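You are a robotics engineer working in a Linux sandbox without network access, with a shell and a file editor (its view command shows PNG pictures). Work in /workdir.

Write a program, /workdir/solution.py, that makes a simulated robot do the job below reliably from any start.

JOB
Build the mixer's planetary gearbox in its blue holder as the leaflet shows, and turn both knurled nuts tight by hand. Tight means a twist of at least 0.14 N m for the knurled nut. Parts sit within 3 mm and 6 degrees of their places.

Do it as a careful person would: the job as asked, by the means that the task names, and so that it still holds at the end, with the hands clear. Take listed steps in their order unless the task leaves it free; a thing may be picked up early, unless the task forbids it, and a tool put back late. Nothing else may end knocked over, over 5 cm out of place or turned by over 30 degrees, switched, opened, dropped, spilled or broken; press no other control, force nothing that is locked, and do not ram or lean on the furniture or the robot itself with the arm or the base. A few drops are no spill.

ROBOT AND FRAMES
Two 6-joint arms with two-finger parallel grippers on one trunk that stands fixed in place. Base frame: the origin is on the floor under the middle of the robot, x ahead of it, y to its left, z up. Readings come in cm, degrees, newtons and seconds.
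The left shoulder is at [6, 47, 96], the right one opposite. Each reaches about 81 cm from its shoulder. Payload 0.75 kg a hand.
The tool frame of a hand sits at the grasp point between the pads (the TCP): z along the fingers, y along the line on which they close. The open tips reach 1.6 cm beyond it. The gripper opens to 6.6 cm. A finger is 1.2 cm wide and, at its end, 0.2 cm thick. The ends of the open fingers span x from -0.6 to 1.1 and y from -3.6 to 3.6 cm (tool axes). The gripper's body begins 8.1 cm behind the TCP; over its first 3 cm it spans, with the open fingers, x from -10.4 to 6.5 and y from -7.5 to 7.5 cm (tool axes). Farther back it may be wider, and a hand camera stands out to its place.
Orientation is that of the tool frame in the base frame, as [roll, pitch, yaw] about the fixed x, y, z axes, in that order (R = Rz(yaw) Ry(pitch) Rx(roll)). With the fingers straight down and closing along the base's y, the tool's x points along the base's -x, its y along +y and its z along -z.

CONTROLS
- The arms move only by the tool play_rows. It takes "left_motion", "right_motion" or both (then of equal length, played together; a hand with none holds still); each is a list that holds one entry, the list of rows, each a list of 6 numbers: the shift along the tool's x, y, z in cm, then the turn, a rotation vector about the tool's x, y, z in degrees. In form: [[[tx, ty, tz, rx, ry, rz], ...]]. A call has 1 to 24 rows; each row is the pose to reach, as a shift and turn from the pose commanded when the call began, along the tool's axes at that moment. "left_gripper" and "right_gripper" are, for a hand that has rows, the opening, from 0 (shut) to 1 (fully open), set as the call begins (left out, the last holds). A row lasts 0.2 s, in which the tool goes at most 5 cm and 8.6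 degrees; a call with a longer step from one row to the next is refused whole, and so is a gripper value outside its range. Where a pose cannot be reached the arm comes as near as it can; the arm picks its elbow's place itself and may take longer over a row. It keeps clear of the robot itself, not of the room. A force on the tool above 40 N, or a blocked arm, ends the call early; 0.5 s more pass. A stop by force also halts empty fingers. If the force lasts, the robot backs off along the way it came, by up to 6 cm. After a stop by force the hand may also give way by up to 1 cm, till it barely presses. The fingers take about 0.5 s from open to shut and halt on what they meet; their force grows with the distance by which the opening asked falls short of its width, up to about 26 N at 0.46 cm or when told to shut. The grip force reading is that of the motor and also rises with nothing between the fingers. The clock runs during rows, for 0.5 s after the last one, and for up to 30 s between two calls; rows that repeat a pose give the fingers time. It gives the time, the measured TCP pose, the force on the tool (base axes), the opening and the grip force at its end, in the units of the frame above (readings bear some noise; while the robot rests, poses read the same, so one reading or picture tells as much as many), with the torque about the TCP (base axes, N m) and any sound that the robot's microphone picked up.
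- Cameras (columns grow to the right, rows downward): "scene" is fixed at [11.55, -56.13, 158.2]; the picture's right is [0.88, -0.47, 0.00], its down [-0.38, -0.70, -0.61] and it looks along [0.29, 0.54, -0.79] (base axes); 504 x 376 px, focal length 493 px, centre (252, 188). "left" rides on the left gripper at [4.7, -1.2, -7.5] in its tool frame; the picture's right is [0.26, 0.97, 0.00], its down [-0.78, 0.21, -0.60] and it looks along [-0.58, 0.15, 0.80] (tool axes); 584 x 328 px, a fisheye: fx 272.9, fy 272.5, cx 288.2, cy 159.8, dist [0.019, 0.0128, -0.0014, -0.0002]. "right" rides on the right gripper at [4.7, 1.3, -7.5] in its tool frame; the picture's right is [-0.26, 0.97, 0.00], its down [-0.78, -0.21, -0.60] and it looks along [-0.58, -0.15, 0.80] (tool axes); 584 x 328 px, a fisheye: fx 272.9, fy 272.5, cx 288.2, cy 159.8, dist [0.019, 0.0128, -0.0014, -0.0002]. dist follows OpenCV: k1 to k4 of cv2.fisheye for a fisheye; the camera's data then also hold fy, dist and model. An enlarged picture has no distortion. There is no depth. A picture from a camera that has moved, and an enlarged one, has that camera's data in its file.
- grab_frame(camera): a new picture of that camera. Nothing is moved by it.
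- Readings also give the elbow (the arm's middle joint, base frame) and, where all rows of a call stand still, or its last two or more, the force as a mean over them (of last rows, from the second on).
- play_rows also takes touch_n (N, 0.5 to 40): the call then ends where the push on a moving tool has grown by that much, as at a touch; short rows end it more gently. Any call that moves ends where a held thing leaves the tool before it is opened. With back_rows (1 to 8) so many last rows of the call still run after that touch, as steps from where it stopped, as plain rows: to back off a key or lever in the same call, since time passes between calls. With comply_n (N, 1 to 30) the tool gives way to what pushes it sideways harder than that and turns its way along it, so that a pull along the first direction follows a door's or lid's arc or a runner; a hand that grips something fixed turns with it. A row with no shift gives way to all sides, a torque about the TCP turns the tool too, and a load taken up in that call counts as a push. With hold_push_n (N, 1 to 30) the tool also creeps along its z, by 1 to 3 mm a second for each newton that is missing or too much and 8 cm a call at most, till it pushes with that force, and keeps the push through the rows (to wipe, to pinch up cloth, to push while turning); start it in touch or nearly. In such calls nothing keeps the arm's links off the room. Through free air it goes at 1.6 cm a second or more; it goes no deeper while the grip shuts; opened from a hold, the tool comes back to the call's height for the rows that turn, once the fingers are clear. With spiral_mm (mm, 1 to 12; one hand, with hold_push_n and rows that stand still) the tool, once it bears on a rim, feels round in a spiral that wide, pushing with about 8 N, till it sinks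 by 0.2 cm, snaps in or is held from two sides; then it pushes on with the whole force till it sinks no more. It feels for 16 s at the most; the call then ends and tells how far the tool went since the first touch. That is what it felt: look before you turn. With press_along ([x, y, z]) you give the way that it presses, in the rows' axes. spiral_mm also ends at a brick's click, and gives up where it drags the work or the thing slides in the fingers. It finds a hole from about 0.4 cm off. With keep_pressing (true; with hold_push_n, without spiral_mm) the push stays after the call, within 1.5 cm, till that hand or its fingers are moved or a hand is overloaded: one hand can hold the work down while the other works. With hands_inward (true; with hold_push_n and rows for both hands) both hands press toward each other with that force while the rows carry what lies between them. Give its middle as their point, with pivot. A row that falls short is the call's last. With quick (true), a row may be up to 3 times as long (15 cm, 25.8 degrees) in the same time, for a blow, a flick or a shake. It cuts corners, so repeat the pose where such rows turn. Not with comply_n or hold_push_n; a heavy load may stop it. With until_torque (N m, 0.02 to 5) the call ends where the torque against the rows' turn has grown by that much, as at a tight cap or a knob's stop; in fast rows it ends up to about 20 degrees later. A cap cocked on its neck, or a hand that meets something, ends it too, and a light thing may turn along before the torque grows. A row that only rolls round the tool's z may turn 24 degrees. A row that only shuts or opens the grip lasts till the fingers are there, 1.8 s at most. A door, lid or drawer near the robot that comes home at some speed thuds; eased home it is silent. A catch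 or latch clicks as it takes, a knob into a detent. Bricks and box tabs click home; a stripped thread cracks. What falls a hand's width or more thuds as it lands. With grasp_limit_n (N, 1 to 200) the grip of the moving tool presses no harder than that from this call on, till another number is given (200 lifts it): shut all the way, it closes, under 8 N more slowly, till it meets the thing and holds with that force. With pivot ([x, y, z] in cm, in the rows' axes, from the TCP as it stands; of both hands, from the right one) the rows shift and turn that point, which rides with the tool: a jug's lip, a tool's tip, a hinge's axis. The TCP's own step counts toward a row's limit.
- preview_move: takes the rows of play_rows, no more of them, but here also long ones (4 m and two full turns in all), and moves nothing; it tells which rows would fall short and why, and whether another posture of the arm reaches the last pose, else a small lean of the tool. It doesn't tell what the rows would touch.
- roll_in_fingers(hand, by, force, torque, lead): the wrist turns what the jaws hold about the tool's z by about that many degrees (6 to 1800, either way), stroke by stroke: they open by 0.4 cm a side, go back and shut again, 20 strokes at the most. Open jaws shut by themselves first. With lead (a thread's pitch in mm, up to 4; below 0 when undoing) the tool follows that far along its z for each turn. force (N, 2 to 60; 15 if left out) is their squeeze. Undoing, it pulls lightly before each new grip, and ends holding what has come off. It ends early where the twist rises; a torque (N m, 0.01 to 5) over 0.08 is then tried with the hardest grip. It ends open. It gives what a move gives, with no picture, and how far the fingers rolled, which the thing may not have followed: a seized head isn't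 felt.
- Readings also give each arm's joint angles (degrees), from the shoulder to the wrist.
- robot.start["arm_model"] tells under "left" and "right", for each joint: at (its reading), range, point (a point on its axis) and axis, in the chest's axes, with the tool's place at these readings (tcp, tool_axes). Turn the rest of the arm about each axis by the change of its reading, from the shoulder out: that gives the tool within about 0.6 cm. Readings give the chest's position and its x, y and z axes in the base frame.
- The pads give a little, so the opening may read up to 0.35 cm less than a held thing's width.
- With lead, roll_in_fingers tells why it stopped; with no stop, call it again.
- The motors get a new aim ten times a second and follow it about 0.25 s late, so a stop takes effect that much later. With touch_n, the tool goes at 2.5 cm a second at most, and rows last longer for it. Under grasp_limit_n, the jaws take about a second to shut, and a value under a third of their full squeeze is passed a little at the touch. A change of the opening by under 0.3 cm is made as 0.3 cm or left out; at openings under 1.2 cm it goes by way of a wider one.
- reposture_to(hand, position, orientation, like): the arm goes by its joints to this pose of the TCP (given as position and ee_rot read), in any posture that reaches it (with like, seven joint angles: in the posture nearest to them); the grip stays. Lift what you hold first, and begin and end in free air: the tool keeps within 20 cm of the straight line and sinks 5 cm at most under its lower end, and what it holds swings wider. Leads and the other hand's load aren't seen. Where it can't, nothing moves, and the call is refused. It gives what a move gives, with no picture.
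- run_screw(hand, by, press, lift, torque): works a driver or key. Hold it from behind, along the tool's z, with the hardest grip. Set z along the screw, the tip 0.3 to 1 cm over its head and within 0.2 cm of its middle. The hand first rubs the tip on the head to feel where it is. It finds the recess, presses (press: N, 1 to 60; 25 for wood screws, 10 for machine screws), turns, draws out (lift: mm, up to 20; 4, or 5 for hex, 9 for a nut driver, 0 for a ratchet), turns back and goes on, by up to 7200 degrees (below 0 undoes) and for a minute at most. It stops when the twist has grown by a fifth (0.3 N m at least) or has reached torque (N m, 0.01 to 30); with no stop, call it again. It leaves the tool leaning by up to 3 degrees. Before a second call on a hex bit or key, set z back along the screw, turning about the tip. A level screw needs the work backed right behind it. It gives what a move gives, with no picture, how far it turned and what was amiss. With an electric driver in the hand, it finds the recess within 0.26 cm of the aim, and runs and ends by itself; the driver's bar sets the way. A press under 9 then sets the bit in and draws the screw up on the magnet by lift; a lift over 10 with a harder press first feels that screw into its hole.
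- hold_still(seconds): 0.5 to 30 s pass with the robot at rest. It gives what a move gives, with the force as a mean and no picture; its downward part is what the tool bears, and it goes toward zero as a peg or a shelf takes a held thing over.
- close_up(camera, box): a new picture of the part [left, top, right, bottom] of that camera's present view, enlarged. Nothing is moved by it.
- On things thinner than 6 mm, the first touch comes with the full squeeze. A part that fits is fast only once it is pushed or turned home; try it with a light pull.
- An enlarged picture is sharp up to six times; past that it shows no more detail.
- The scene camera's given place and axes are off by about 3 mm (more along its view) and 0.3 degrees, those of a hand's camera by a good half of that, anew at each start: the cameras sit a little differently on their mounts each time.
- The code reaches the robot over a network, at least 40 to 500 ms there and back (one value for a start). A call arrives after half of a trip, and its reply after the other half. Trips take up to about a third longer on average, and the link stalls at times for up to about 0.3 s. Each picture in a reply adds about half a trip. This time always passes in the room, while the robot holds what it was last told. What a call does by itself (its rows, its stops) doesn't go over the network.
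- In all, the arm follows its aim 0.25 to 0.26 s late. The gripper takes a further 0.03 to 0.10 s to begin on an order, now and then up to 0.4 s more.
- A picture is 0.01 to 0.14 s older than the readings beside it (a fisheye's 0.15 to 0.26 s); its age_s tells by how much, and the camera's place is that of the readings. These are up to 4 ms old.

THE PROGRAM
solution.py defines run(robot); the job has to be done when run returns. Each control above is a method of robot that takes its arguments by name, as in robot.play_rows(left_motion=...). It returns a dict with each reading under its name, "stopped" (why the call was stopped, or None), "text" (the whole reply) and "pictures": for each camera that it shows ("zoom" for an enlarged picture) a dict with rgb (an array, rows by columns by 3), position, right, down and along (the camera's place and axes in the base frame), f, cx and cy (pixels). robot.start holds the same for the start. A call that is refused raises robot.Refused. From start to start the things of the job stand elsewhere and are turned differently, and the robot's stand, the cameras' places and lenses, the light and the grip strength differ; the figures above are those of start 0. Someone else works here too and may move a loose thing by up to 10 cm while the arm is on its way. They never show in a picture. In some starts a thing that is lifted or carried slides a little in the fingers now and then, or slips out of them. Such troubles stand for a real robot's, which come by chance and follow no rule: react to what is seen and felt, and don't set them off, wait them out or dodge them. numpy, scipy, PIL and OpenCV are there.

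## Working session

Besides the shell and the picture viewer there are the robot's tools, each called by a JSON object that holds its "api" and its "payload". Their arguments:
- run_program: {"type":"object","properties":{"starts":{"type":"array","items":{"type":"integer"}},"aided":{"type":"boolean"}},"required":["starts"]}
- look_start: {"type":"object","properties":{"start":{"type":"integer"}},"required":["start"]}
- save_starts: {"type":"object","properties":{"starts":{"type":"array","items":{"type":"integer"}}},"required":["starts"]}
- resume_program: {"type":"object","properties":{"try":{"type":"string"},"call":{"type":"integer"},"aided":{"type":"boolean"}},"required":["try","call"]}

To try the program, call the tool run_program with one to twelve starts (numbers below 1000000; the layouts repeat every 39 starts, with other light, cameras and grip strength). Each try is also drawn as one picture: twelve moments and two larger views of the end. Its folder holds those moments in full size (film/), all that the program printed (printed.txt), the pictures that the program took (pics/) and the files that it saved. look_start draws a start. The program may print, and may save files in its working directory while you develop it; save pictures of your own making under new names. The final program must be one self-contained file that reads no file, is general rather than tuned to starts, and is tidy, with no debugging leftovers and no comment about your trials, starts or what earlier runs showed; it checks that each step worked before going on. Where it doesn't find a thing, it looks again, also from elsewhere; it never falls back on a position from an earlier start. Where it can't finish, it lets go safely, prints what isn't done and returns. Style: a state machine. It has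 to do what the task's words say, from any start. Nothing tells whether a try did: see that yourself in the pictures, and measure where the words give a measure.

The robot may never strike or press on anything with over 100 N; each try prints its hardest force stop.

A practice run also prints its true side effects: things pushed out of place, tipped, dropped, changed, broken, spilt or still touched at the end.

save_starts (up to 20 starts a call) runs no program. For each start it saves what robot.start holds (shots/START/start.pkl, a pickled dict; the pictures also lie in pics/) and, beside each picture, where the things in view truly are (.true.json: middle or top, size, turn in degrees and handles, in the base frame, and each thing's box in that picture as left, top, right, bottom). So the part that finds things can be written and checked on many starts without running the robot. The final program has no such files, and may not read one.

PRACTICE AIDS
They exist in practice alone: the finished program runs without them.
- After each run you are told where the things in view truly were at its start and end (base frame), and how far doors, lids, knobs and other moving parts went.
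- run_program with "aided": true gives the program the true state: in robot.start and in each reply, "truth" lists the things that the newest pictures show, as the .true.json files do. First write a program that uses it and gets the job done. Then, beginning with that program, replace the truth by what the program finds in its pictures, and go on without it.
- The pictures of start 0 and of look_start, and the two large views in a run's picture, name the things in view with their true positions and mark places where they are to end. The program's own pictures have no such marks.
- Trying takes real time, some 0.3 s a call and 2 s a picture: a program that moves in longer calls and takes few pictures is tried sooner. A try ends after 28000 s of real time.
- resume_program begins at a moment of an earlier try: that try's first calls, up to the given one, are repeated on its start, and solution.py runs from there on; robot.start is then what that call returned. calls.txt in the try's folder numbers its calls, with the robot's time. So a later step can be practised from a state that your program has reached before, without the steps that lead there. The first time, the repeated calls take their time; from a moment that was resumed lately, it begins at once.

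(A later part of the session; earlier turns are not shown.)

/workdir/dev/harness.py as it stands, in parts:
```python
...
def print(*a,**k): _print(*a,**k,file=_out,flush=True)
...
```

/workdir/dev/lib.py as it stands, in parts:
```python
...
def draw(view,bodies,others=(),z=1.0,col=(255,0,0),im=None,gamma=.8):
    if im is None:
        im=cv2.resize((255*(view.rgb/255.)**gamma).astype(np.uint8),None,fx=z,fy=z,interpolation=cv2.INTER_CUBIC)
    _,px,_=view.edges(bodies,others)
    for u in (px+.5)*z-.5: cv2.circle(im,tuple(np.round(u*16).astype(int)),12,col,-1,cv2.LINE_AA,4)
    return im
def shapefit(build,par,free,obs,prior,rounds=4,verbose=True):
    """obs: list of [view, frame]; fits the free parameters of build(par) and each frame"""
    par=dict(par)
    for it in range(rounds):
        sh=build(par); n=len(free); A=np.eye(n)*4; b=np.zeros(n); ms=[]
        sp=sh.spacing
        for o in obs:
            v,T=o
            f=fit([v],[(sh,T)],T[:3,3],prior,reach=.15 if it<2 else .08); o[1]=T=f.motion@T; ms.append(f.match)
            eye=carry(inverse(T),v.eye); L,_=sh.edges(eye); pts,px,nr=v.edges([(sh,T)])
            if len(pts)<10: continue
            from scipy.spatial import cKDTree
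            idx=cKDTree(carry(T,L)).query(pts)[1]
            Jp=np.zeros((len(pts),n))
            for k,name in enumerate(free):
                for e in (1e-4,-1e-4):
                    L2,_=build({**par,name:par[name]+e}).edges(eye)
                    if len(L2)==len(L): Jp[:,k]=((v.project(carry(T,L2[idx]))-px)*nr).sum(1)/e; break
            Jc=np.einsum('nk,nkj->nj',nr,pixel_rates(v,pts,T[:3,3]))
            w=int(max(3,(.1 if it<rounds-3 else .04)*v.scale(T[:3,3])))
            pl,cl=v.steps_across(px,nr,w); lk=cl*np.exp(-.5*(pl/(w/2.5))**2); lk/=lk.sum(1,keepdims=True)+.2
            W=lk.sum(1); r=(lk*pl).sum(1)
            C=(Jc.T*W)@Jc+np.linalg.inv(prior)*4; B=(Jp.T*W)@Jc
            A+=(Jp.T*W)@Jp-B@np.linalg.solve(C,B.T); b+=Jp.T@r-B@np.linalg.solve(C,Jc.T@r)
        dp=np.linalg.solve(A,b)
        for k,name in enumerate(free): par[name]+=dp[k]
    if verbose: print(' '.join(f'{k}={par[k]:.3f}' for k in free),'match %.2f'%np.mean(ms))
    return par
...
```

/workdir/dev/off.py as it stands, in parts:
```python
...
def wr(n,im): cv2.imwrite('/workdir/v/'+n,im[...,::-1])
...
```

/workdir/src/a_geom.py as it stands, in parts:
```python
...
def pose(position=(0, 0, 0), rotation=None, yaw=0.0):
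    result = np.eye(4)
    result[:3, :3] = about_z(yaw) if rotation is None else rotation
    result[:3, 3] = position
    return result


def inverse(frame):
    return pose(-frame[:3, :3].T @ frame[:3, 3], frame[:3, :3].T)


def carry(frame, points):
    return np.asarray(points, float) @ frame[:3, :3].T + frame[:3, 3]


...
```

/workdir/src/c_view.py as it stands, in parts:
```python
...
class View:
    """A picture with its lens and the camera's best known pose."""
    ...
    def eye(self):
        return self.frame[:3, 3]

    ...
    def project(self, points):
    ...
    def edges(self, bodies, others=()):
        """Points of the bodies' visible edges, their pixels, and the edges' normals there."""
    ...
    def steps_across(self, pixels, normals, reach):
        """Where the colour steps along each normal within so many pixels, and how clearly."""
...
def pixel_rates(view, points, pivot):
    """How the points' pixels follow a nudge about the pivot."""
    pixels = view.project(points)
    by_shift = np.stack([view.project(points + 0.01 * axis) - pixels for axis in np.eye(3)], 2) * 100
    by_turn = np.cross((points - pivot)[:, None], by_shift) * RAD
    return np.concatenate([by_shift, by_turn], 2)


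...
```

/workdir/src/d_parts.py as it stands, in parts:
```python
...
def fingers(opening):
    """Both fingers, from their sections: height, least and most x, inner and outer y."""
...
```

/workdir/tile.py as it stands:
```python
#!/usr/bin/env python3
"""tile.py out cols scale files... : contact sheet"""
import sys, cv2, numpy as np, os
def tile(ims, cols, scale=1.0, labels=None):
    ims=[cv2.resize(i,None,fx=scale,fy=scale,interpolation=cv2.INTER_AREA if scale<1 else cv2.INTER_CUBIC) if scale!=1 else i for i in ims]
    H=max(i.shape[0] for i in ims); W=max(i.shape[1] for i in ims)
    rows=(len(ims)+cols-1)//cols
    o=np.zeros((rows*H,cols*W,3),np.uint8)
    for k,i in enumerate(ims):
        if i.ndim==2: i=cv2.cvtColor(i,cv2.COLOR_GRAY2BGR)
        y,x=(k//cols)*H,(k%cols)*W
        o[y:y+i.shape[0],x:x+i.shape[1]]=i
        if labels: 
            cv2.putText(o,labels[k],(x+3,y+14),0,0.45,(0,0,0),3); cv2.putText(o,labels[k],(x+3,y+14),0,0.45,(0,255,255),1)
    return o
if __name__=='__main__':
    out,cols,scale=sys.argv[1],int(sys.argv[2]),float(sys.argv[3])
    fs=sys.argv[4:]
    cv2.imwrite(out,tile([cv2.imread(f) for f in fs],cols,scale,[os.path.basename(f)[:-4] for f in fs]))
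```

{"api": "run_program", "payload": {"starts": [1,2,16], "aided": true}}

```text
start 1: the program ran to its end; ended at 285 s after 190 calls; force stops 0; side effects: none; picture: runs/024_start1/film.png
truly, at the start (base frame, cm): gearbox housing middle [35.1, 2.9, 77.8], turned -102.0 degrees; large ball bearing middle [44.6, 24.8, 74.4], turned -134.0 degrees; output carrier middle [37.1, -40.6, 77.0], turned 153.0 degrees; black planet carrier middle [48.2, -28.5, 77.3], turned -90.0 degrees; motor pinion middle [51.2, -4.5, 75.9], turned 167.0 degrees; steel planet gear middle [29.9, -7.4, 74.6], turned -117.0 degrees; steel planet gear middle [36.7, -24.3, 74.6], turned 77.0 degrees; steel planet gear middle [39.8, -32.7, 74.6], turned -87.0 degrees; steel planet gear middle [26.6, -16.4, 74.6], turned -68.0 degrees; bronze planet gear middle [36.6, -7.6, 74.5], turned 61.0 degrees; bronze planet gear middle [34.7, -11.9, 74.5], turned -2.0 degrees; bronze planet gear middle [43.7, -13.8, 74.5], turned 20.0 degrees; tall black ring gear middle [32.6, 23.1, 75.0], turned -164.0 degrees; short bronze ring gear middle [40.2, 13.6, 74.7], turned -173.0 degrees; gearbox end cover middle [53.7, 24.8, 74.8], turned 125.0 degrees; small ball bearing middle [58.0, -35.4, 74.4], turned 52.0 degrees
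truly, at the end (base frame, cm): gearbox housing middle [35.1, 2.9, 77.8], turned -102.0 degrees; large ball bearing middle [44.6, 24.8, 74.4], turned -134.0 degrees; output carrier middle [37.1, -40.6, 77.0], turned 153.0 degrees; black planet carrier middle [48.2, -28.5, 77.3], turned -90.0 degrees; motor pinion middle [51.2, -4.5, 75.9], turned 167.0 degrees; steel planet gear middle [29.9, -7.4, 74.6], turned -117.0 degrees; steel planet gear middle [36.7, -24.3, 74.6], turned 77.0 degrees; steel planet gear middle [39.8, -32.7, 74.6], turned -87.0 degrees; steel planet gear middle [26.6, -16.4, 74.6], turned -68.0 degrees; bronze planet gear middle [36.6, -7.6, 74.5], turned 61.0 degrees; bronze planet gear middle [34.7, -11.9, 74.5], turned -2.0 degrees; bronze planet gear middle [43.7, -13.8, 74.5], turned 20.0 degrees; tall black ring gear middle [32.6, 23.1, 75.0], turned -164.0 degrees; short bronze ring gear middle [40.2, 13.6, 74.7], turned -173.0 degrees; gearbox end cover middle [53.7, 24.8, 74.8], turned 125.0 degrees; small ball bearing middle [58.0, -35.4, 74.4], turned 52.0 degrees
real 187 s, cpu 10 s, calls 190

start 2: the program ran to its end; ended at 340 s after 194 calls; force stops 0; side effects: none; picture: runs/024_start2/film.png
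truly, at the start (base frame, cm): gearbox housing middle [33.2, 3.2, 77.8], turned -26.0 degrees; large ball bearing middle [29.2, 11.4, 74.4], turned -5.0 degrees; output carrier middle [40.3, -39.1, 77.0], turned -105.0 degrees; black planet carrier middle [50.6, -20.8, 77.3], turned -91.0 degrees; motor pinion middle [32.6, -14.4, 75.9], turned 102.0 degrees; steel planet gear middle [29.4, -12.3, 74.6], turned 110.0 degrees; steel planet gear middle [32.7, -17.9, 74.6], turned 177.0 degrees; steel planet gear middle [33.7, -29.1, 74.6], turned -140.0 degrees; steel planet gear middle [45.1, -30.5, 74.6], turned -1.0 degrees; bronze planet gear middle [38.4, -4.5, 74.5], turned -172.0 degrees; bronze planet gear middle [31.8, -6.4, 74.5], turned 99.0 degrees; bronze planet gear middle [44.9, -18.7, 74.5], turned 14.0 degrees; tall black ring gear middle [35.6, 29.0, 75.0], turned -100.0 degrees; short bronze ring gear middle [38.1, 16.5, 74.7], turned -124.0 degrees; gearbox end cover middle [59.2, 29.8, 74.8], turned -164.0 degrees; small ball bearing middle [61.1, -27.5, 74.4], turned 13.0 degrees
truly, at the end (base frame, cm): gearbox housing middle [33.2, 3.2, 77.8], turned -26.0 degrees; large ball bearing middle [29.2, 11.4, 74.4], turned -5.0 degrees; output carrier middle [40.3, -39.1, 77.0], turned -105.0 degrees; black planet carrier middle [50.6, -20.8, 77.3], turned -91.0 degrees; motor pinion middle [32.6, -14.4, 75.9], turned 102.0 degrees; steel planet gear middle [29.4, -12.3, 74.6], turned 110.0 degrees; steel planet gear middle [32.7, -17.9, 74.6], turned 177.0 degrees; steel planet gear middle [33.7, -29.1, 74.6], turned -140.0 degrees; steel planet gear middle [45.1, -30.5, 74.6], turned -1.0 degrees; bronze planet gear middle [38.4, -4.5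, 74.5], turned -172.0 degrees; bronze planet gear middle [31.8, -6.4, 74.5], turned 99.0 degrees; bronze planet gear middle [44.9, -18.7, 74.5], turned 14.0 degrees; tall black ring gear middle [35.6, 29.0, 75.0], turned -100.0 degrees; short bronze ring gear middle [38.1, 16.5, 74.7], turned -124.0 degrees; gearbox end cover middle [59.2, 29.8, 74.8], turned -164.0 degrees; small ball bearing middle [61.1, -27.5, 74.4], turned 13.0 degrees
real 213 s, cpu 10 s, calls 194

start 16: the program ran to its end; ended at 336 s after 189 calls; force stops 0; side effects: none; picture: runs/024_start16/film.png
truly, at the start (base frame, cm): gearbox housing middle [32.8, 11.3, 77.8], turned 93.0 degrees; large ball bearing middle [46.9, 18.1, 74.4], turned 46.0 degrees; output carrier middle [50.1, 8.2, 77.0], turned 142.0 degrees; black planet carrier middle [49.2, -15.7, 77.3], turned -88.0 degrees; motor pinion middle [52.9, 2.0, 75.9], turned 157.0 degrees; steel planet gear middle [39.6, -16.6, 74.6], turned -47.0 degrees; steel planet gear middle [31.7, 4.2, 74.6], turned -106.0 degrees; steel planet gear middle [28.8, -12.7, 74.6], turned -69.0 degrees; steel planet gear middle [36.9, -30.2, 74.6], turned 58.0 degrees; bronze planet gear middle [40.0, 12.9, 74.5], turned 20.0 degrees; bronze planet gear middle [36.4, -1.2, 74.5], turned -4.0 degrees; bronze planet gear middle [38.6, -9.5, 74.5], turned -95.0 degrees; tall black ring gear middle [30.4, 33.7, 75.0], turned -94.0 degrees; short bronze ring gear middle [40.7, 30.4, 74.7], turned -19.0 degrees; gearbox end cover middle [61.7, 34.2, 74.8], turned -2.0 degrees; small ball bearing middle [57.8, -19.3, 74.4], turned -88.0 degrees
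truly, at the end (base frame, cm): gearbox housing middle [32.8, 11.3, 77.8], turned 93.0 degrees; large ball bearing middle [46.9, 18.1, 74.4], turned 46.0 degrees; output carrier middle [50.1, 8.2, 77.0], turned 142.0 degrees; black planet carrier middle [49.2, -15.7, 77.3], turned -88.0 degrees; motor pinion middle [52.9, 2.0, 75.9], turned 157.0 degrees; steel planet gear middle [39.6, -16.6, 74.6], turned -47.0 degrees; steel planet gear middle [31.7, 4.2, 74.6], turned -106.0 degrees; steel planet gear middle [28.8, -12.7, 74.6], turned -69.0 degrees; steel planet gear middle [36.9, -30.2, 74.6], turned 58.0 degrees; bronze planet gear middle [40.0, 12.9, 74.5], turned 20.0 degrees; bronze planet gear middle [36.4, -1.2, 74.5], turned -4.0 degrees; bronze planet gear middle [38.6, -9.5, 74.5], turned -95.0 degrees; tall black ring gear middle [30.4, 33.7, 75.0], turned -94.0 degrees; short bronze ring gear middle [40.7, 30.4, 74.7], turned -19.0 degrees; gearbox end cover middle [61.7, 34.2, 74.8], turned -2.0 degrees; small ball bearing middle [57.8, -19.3, 74.4], turned -88.0 degrees
real 209 s, cpu 10 s, calls 189
```

```bash
cd /workdir; grep -h "TOUCH\|not where" runs/024*/notes.txt | cut -c1-170; cat > /tmp/a.py <<'E'
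exec(open('/workdir/dev/lib.py').read())
F=pickle.load(open('runs/024_start16/F.pkl','rb')); ims=[]
for name,o,meta,rgb,gm,m in F:
    v=View({**meta,'rgb':rgb},m); ims.append(draw(v,[(fingers(round(o,1)),np.eye(4))],gamma=.5))
wr('a.png',cv2.resize(np.vstack([np.hstack(ims[:3]),np.hstack(ims[3:])]),None,fx=.85,fy=.85,interpolation=cv2.INTER_AREA))
E
python3 /tmp/a.py
```

```text
TOUCH left large bearing -30 mount [0.18 0.1  0.1 ] 0.64:3 0.60:1 0.46:3 0.34:5 0.35:6 0.34:8
TOUCH left large bearing -10 mount [0.18 0.1  0.1 ] 0.57:1 0.51:2 0.36:2 0.24:4 0.22:6 0.21:8
TOUCH left large bearing 20 mount [0.18 0.1  0.1 ] 0.57:2 0.49:2 0.39:1 0.18:5 0.17:8
TOUCH left steel planet -10 mount [0.18 0.1  0.1 ] 0.03:4 0.03:4 0.03:6 0.03:5 0.03:6 0.03:8
TOUCH right steel planet -30 mount [ 0.1   0.08 -0.37] 0.40:3 0.46:3 0.47:3 0.38:2 0.20:6 0.20:9
TOUCH right steel planet -10 mount [ 0.1   0.08 -0.37] 0.53:3 0.46:2 0.44:3 0.35:2 0.21:4 0.21:9
TOUCH right steel planet 20 mount [ 0.1   0.08 -0.37] 0.47:2 0.42:2 0.23:3 0.21:2 0.15:7 0.15:9
TOUCH right steel planet -30 mount [ 0.1   0.08 -0.37] 0.63:2 0.49:2 0.40:2 0.21:2 0.19:5 0.19:8
TOUCH left large bearing -30 mount [ 0.07 -0.22 -0.29] 0.59:2 0.47:3 0.39:3 0.30:5 0.28:7 0.29:9
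TOUCH left large bearing -10 mount [ 0.07 -0.22 -0.29] 0.54:3 0.42:2 0.33:2 0.30:5 0.30:8
TOUCH left large bearing 20 mount [ 0.07 -0.22 -0.29] 0.61:2 0.47:2 0.38:3 0.34:2 0.30:6 0.29:9
TOUCH left steel planet -30 mount [ 0.07 -0.22 -0.29] 0.53:2 0.35:2 0.23:4 0.23:7 0.24:5 0.22:9
TOUCH right steel planet -30 mount [ 0.26  0.06 -0.61] 0.50:2 0.44:3 0.27:3 0.23:5 0.22:7 0.22:13
TOUCH right steel planet -10 mount [ 0.26  0.06 -0.61] 0.32:1 0.27:2 0.18:2 0.18:6 0.17:8 0.17:10
TOUCH right steel planet 20 mount [ 0.26  0.06 -0.61] 0.76:3 0.58:2 0.46:2 0.37:3 0.31:5 0.29:7
TOUCH right steel planet -30 mount [ 0.26  0.06 -0.61] 0.27:3 0.23:2 0.20:5 0.21:6 0.21:7 0.20:9
TOUCH left large bearing -30 mount [ 0.17 -0.01 -0.51] 0.59:3 0.40:1 0.29:2 0.28:5 0.28:8
TOUCH left large bearing -10 mount [ 0.17 -0.01 -0.51] 0.64:2 0.46:3 0.34:2 0.33:7 0.33:7 0.33:11
TOUCH left large bearing 20 mount [ 0.17 -0.01 -0.51] 0.71:2 0.64:2 0.53:2 0.49:2 0.28:2 0.24:9
TOUCH left steel planet -30 mount [ 0.17 -0.01 -0.51] 0.37:2 0.21:4 0.20:6 0.18:5 0.19:6 0.18:7
TOUCH right steel planet -30 mount [-0.05 -0.03 -0.39] 0.48:2 0.38:2 0.21:2 0.15:5 0.16:7 0.15:9
TOUCH right steel planet -10 mount [-0.05 -0.03 -0.39] 0.54:2 0.43:2 0.24:2 0.18:2 0.16:3 0.15:9
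TOUCH right steel planet 20 mount [-0.05 -0.03 -0.39] 0.14:2 0.10:3 0.11:4 0.11:4 0.10:6 0.10:9
TOUCH right steel planet -30 mount [-0.05 -0.03 -0.39] 0.68:3 0.63:2 0.49:4 0.27:3 0.20:6 0.19:9
```

View /workdir/v/a.png

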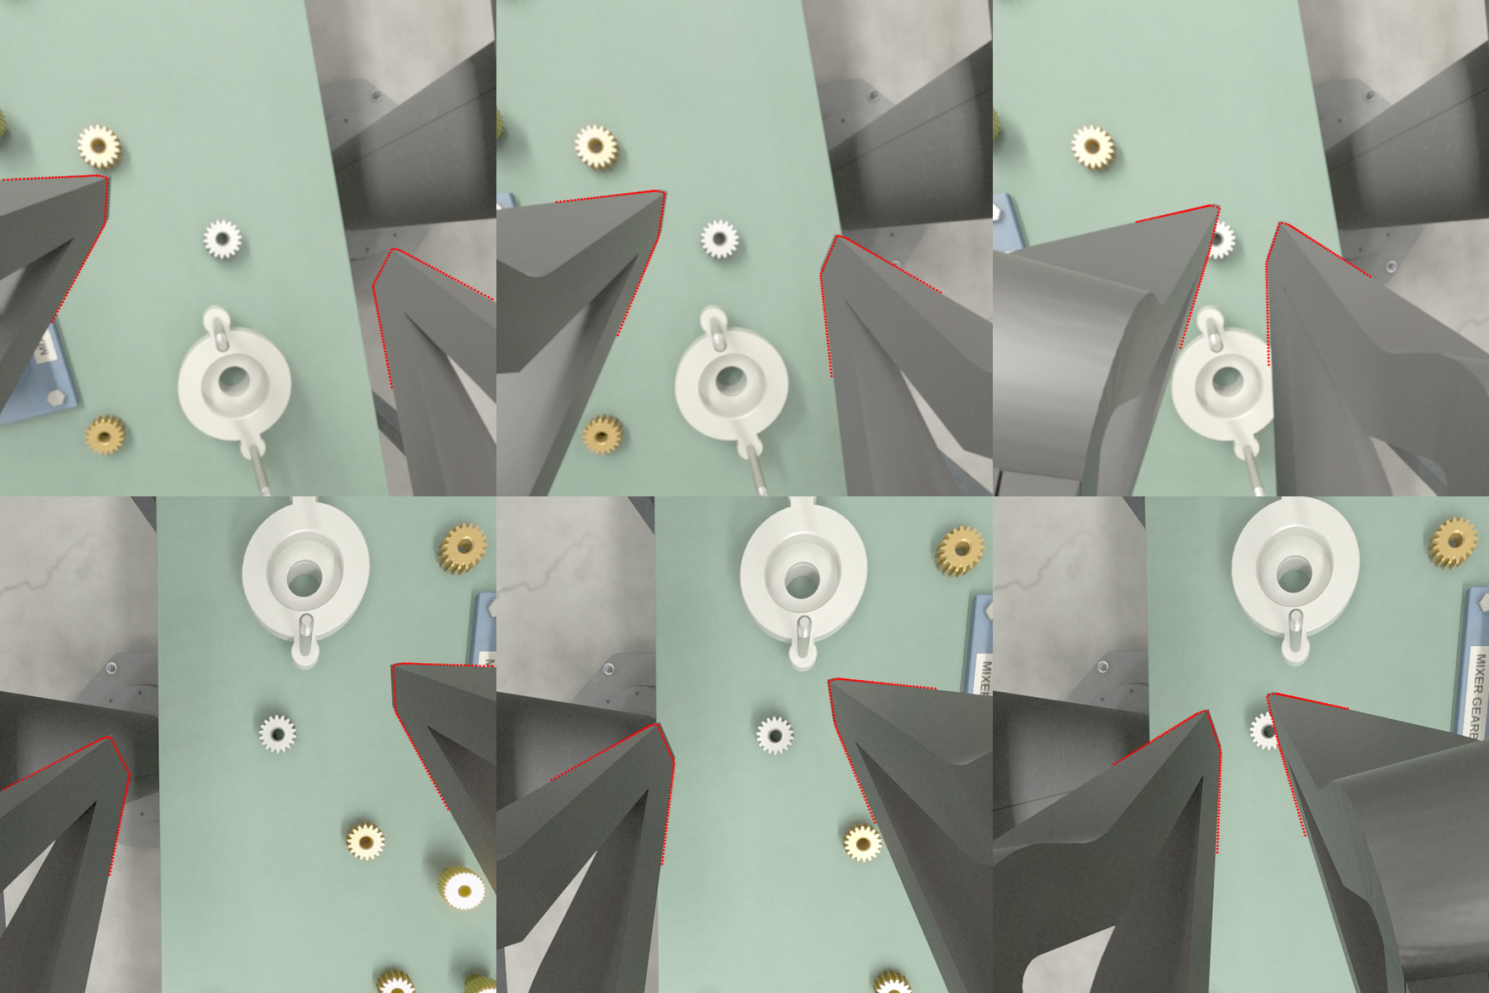

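```bash
cd /workdir; cat > /tmp/a.py <<'E'
exec(open('/workdir/dev/lib.py').read())
np.set_printoptions(precision=3,suppress=True,linewidth=200)
from scipy.spatial import cKDTree
D=[]
for f in sorted(glob.glob('runs/024*/F.pkl')):
    F=pickle.load(open(f,'rb'))
    for k in(0,3): D.append([(o,View({**meta,'rgb':rgb},gm),(inverse(m@inverse(gm)))[:3,3]) for name,o,meta,rgb,gm,m in F[k:k+3]])
def build(p,o):
    global FINGER
    FINGER=[(1.6,p[0],p[1],p[2],p[3]),(-1,p[4],p[5],p[6],p[7]),(-4.5,-2.8,2.0,.48,2.9),(-8.1,-3.2,2.9,.6,3.6)]
    s=fingers.__wrapped__(o); return s
p=np.array([-.25,.85,0,.2,-1.15,1.38,.22,1.35]); S=np.array([d[0][2] for d in D]); n=8+3*len(D)
for it in range(14):
    A=np.diag(np.r_[np.ones(8)*20,np.ones(n-8)*10]); b=np.zeros(n); b[8:]=-10*S.ravel(); ms=[]
    for i,d in enumerate(D):
        for o,v,_ in d:
            sh=build(p,o); T=pose(S[i]); pts,px,nr=v.edges([(sh,T)]); idx=cKDTree(carry(T,sh.points)).query(pts)[1]
            J=np.zeros((len(pts),n))
            for k in range(8):
                for e in(1e-4,-1e-4):
                    q=p.copy(); q[k]+=e; L=build(q,o).points
                    if len(L)==len(sh.points): J[:,k]=((v.project(carry(T,L[idx]))-px)*nr).sum(1)/e; break
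            J[:,8+3*i:11+3*i]=np.einsum('nk,nkj->nj',nr,pixel_rates(v,pts,T[:3,3]))[:,:3]
            w=12 if it<7 else 6; pl,cl=v.steps_across(px,nr,w); lk=cl*np.exp(-.5*(pl/(w/2.5))**2); lk/=lk.sum(1,keepdims=True)+.2
            A+=(J.T*lk.sum(1))@J/4; b+=J.T@(lk*pl).sum(1)/4; ms.append((cl*(abs(pl)<1.5)).max(1).mean())
    dx=np.linalg.solve(A,b); p+=dx[:8]; S+=dx[8:].reshape(-1,3)
    if it%4==1: print(p,np.mean(ms))
print(S,S.mean(0)); print(np.array([d[0][2] for d in D]))
E
python3 /tmp/a.py
```

```text
[-0.133  0.861 -0.001  0.18  -1.079  1.399  0.265  1.312] 0.8882973
[-0.114  0.874  0.     0.183 -1.063  1.416  0.268  1.309] 0.8921721
[-0.092  0.907 -0.009  0.174 -1.039  1.413  0.256  1.348] 0.89991367
[-0.087  0.912 -0.009  0.173 -1.034  1.417  0.256  1.348] 0.8999765
[[ 0.075  0.113  0.279]
 [-0.026  0.077 -0.15 ]
 [-0.047 -0.203 -0.06 ]
 [ 0.134  0.058 -0.396]
 [ 0.05   0.004 -0.3  ]
 [-0.171 -0.036 -0.214]] [ 0.002  0.002 -0.14 ]
[[ 0.185  0.095  0.098]
 [ 0.098  0.082 -0.375]
 [ 0.073 -0.217 -0.288]
 [ 0.256  0.064 -0.609]
 [ 0.169 -0.006 -0.509]
 [-0.052 -0.026 -0.392]]
```

```bash
cd /workdir; python3 - <<'E'
import pickle
for l in pickle.load(open('/workdir/runs/023_start2/log.pkl','rb')):
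    if 'name' in l and 656<=l['n']<=659:
        r=l['r']; print(l['n'],l['name'],r.get('left_position'),r.get('left_ee_rot'),r.get('left_wrist_force'),r.get('left_elbow'))
E
ls runs/023_start2/pics | tail -4; f=$(ls runs/023_start2/pics/*scene.png | tail -1); python3 tile.py v/a.png 2 1.3 $f runs/023_start2/film/10_1068s.png
```

```text
656 play_rows [30.15, 46.65, 104.22] [-178.5, 2.5, 176.6] [0.9, 0.6, 0.2] [-0.6, 46.91, 125.89]
657 play_rows [30.15, 46.65, 104.22] [-178.5, 2.5, 176.6] [0.8, 1.1, 0.3] [-0.6, 46.91, 125.89]
658 play_rows [61.07, 27.89, 86.3] [-171.8, -23.0, -118.2] [-1.2, 0.6, 4.3] [33.1, 41.69, 109.09]
659 play_rows [61.08, 27.85, 86.36] [-171.4, -22.9, -118.7] [5.2, -2.1, 0.8] [33.1, 41.7, 109.19]
723_scene.json
723_scene.png
729_scene.json
729_scene.png
```

View /workdir/v/a.png

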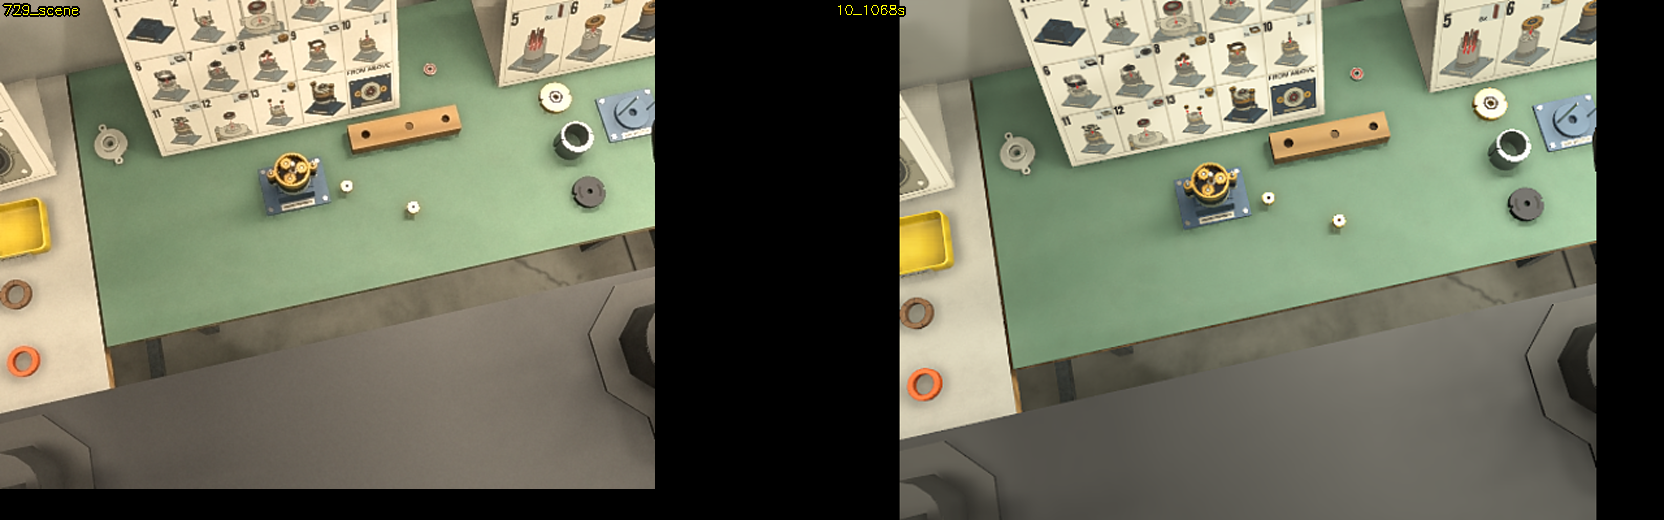

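```bash
cd /workdir; ls; cat mk; wc -l src/* dev/*; cat src/a_geom.py src/b_shape.py
```

```text
__pycache__
dev
mk
pics
runs
sheet
shots
solution.py
src
start0
tile.py
v
#!/bin/sh
# mk [dev modules]   (R=run:call resumes from that checkpoint)
cd /workdir; (for f in src/*.py; do cat $f; printf '\n\n'; done; for f in "$@"; do cat dev/$f.py; done
if [ -n "$R" ]; then python3 - <<P
import glob,base64
r,c='$R'.split(':'); f=glob.glob('runs/%s*/state_%04d.pkl'%(r,int(c)))[0]
print('RESUME=%r'%base64.b64encode(open(f,'rb').read()))
P
fi) > solution.py; python3 -m py_compile solution.py
   97 src/a_geom.py
  138 src/b_shape.py
  198 src/c_view.py
  159 src/d_parts.py
  253 src/e_arm.py
  170 src/f_world.py
   63 src/g_see.py
  249 src/h_job.py
  154 dev/base.py
   22 dev/e1.py
   21 dev/e2.py
   23 dev/e3.py
   26 dev/e4.py
   54 dev/e5.py
   82 dev/harness.py
   61 dev/lib.py
   34 dev/off.py
   42 dev/t1.py
   49 dev/t2.py
   39 dev/t3.py
   43 dev/t4.py
 1977 total
import enum
import functools
import itertools
import math
from dataclasses import dataclass, field

import cv2
import numpy as np
from scipy.optimize import least_squares, nnls
from scipy.spatial import ConvexHull
from scipy.spatial.transform import Rotation

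# ----------------------------------------------------------------------------------------------
# Frames. Lengths are in cm, angles in degrees, poses are 4 x 4 matrices.
# ----------------------------------------------------------------------------------------------

RAD = np.pi / 180
UP = np.array([0.0, 0.0, 1.0])


def turn(vector):
    return cv2.Rodrigues(np.asarray(vector, float) * RAD)[0]


def turn_of(matrix):
    return Rotation.from_matrix(matrix).as_rotvec(degrees=True)


def about_y(angle):
    cos, sin = math.cos(angle * RAD), math.sin(angle * RAD)
    return np.array([[cos, 0, sin], [0, 1, 0], [-sin, 0, cos]])


def about_z(angle):
    cos, sin = math.cos(angle * RAD), math.sin(angle * RAD)
    return np.array([[cos, -sin, 0], [sin, cos, 0], [0, 0, 1]])


def pose(position=(0, 0, 0), rotation=None, yaw=0.0):
    result = np.eye(4)
    result[:3, :3] = about_z(yaw) if rotation is None else rotation
    result[:3, 3] = position
    return result


def inverse(frame):
    return pose(-frame[:3, :3].T @ frame[:3, 3], frame[:3, :3].T)


def carry(frame, points):
    return np.asarray(points, float) @ frame[:3, :3].T + frame[:3, 3]


def nudge(step, pivot):
    """The motion that turns by step[3:] about the pivot and shifts by step[:3]."""
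    rotation = turn(step[3:])
    return pose(pivot - rotation @ pivot + step[:3], rotation)


def shifted(frame, shift):
    return pose(frame[:3, 3] + shift, frame[:3, :3])


def gap(target, frame):
    """Shift and turn, in base axes, that lead from a frame to the target."""
    return np.r_[target[:3, 3] - frame[:3, 3], turn_of(target[:3, :3] @ frame[:3, :3].T)]


def between(start, end, share):
    step = gap(end, start) * share
    return pose(start[:3, 3] + step[:3], turn(step[3:]) @ start[:3, :3])


def yaw_of(frame):
    return np.arctan2(frame[1, 0] - frame[0, 1], frame[0, 0] + frame[1, 1]) / RAD


def tilt_of(frame):
    return np.arccos(np.clip(frame[2, 2], -1, 1)) / RAD


def wrap(angle, period=360.0):
    return (angle + period / 2) % period - period / 2


def heading(angle):
    return np.stack([np.cos(angle * RAD), np.sin(angle * RAD), np.zeros_like(angle)], -1)


def length(vector):
    return np.linalg.norm(vector, axis=-1)


def unit(vector):
    return vector / (length(vector)[..., None] + 1e-12)


# ----------------------------------------------------------------------------------------------
# Shapes: edges to look for, and solids that hide them or stand in the way.
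# ----------------------------------------------------------------------------------------------


class Shape:
    def __init__(self, spacing=0.12):
        self.spacing = spacing
        self.points = np.zeros((0, 3))
        self.tangents = np.zeros((0, 3))
        self.barrels = []
        self.tubes = []
        self.hulls = []
        self.corners = []

    def add(self, points, tangents):
        self.points = np.vstack([self.points, points])
        self.tangents = np.vstack([self.tangents, np.broadcast_to(tangents, np.shape(points))])
        return self

    def line(self, start, end):
        start, end = np.array(start, float), np.array(end, float)
        count = max(1, round(length(end - start) / self.spacing))
        along = (np.arange(count)[:, None] + 0.5) / count
        return self.add(start + along * (end - start), unit(end - start))

    def outline(self, corners, z):
        for start, end in zip(corners, np.roll(corners, 1, axis=0)):
            self.line([*start[:2], z], [*end[:2], z])
        return self

    def circle(self, radius, z, at=(0, 0), angles=None):
        if angles is None:
            count = max(12, round(2 * np.pi * radius / self.spacing))
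            angles = (np.arange(count) + 0.5) * 360 / count
        return self.add(heading(angles) * radius + [*at, z], heading(angles + 90))

    def barrel(self, radius, low, high, at=(0, 0)):
        """The two sides of an upright cylinder, wherever it is seen from."""
        count = max(2, round((high - low) / self.spacing))
        heights = low + (np.arange(count) + 0.5) / count * (high - low)
        self.barrels.append((np.array([*at, 0.0]), radius, heights))
        return self

    def tube(self, radius, low, high, bore=0.0, at=(0, 0)):
        self.tubes.append((*at, radius, bore, low, high))
        return self

    def drum(self, radius, low, high, bore=0.0):
        self.tube(radius, low, high, bore).barrel(radius, low, high)
        return self.circle(radius, low).circle(radius, high)

    def pin(self, radius, low, high, at=(0, 0)):
        """An upright rod with a chamfered end."""
        self.tube(radius, low, high - 0.1, at=at).barrel(radius, low, high - 0.1, at)
        return self.circle(radius - 0.09, high, at).circle(radius, high - 0.1, at)

    def teeth(self, count, tip, root, z):
        for angle in np.arange(count) * 360 / count:
            out, side = heading(angle), heading(angle + 90)
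            self.add([out * tip + UP * z], side)
            for way in (-0.065, 0.065):
                self.add([out * (tip + root) / 2 + side * way + UP * z],
                         unit(out * (tip - root) - side * way))
        return self

    def hull(self, corners):
        self.corners.append(np.asarray(corners, float))
        self.hulls.append(np.unique(ConvexHull(corners).equations.round(6), axis=0))
        return self

    def box(self, xs, ys, zs):
        return self.hull(np.array(list(itertools.product(xs, ys, zs)), float))

    def skin(self):
        """Points spread over its solids."""
        points = []
        for x, y, radius, bore, low, high in self.tubes:
            for out in np.arange(radius, bore, -0.5):
                count = int(out * 16) + 4
                rim = heading(np.arange(count) * 360 / count) * out + (x, y, 0)
                levels = np.linspace(high, low, int((high - low) / 0.4) + 2)
                points += [rim + UP * z for z in levels[:None if out == radius else 1]]
        for corners in self.corners:
            for start, end in itertools.combinations(corners, 2):
                points.append(np.linspace(start, end, int(length(end - start) / 0.5) + 2))
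        return np.unique(np.vstack(points).round(3), axis=0)

    def edges(self, eye):
        """Edge points and their directions, for an eye given in the shape's frame."""
        points, tangents = [self.points], [self.tangents]
        for centre, radius, heights in self.barrels:
            towards = eye[:2] - centre[:2]
            if length(towards) > radius + 0.5:
                middle = np.arctan2(towards[1], towards[0]) / RAD
                half = np.arccos(radius / length(towards)) / RAD
                for side in (middle - half, middle + half):
                    points.append(centre + heading(side) * radius + heights[:, None] * UP)
                    tangents.append(np.tile(UP, (len(heights), 1)))
        return np.vstack(points), np.vstack(tangents)

    def hides(self, points, eye, grow):
        """Which points, in the shape's frame, lie behind its solids grown by so much."""
        rays = eye - points
        rays[np.abs(rays) < 1e-9] = 1e-9
        hidden = np.zeros(len(points), bool)
        for x, y, radius, bore, low, high in self.tubes:
            ends = (np.array([[low - grow], [high + grow]]) - points[:, 2]) / rays[:, 2]
            first, last = np.maximum(ends.min(0), 0), np.minimum(ends.max(0), 1)
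            start, slope = points[:, :2] - (x, y), rays[:, :2]
            nearest = np.clip(-(start * slope).sum(1) / (slope ** 2).sum(1), first, last)
            least, at_first, at_last = (
                length(start + slope * t[:, None]) for t in (nearest, first, last))
            hidden |= ((first < last) & (least < radius + grow)
                       & (np.maximum(at_first, at_last) > bore - grow * (bore > 0)))
        for planes in self.hulls:
            rate = rays @ planes[:, :3].T + 1e-12
            cross = (grow - planes[:, 3] - points @ planes[:, :3].T) / rate
            first = np.where(rate < 0, cross, 0).max(1, initial=0)
            last = np.where(rate > 0, cross, 1).min(1, initial=1)
            hidden |= first < last
        return hidden

    def distance(self, points):
        """About how far points, in the shape's frame, are from its solids."""
        nearest = np.full(len(points), 99.0)
        for x, y, radius, bore, low, high in self.tubes:
            out = length(points[:, :2] - (x, y))
            across = np.maximum(out - radius, bore - out) if bore else out - radius
            upright = np.maximum(low - points[:, 2], points[:, 2] - high)
            outside = np.hypot(np.maximum(across, 0), np.maximum(upright, 0))
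            nearest = np.minimum(nearest, outside + np.minimum(np.maximum(across, upright), 0))
        for planes in self.hulls:
            nearest = np.minimum(nearest, (points @ planes[:, :3].T + planes[:, 3]).max(1))
        return nearest
```

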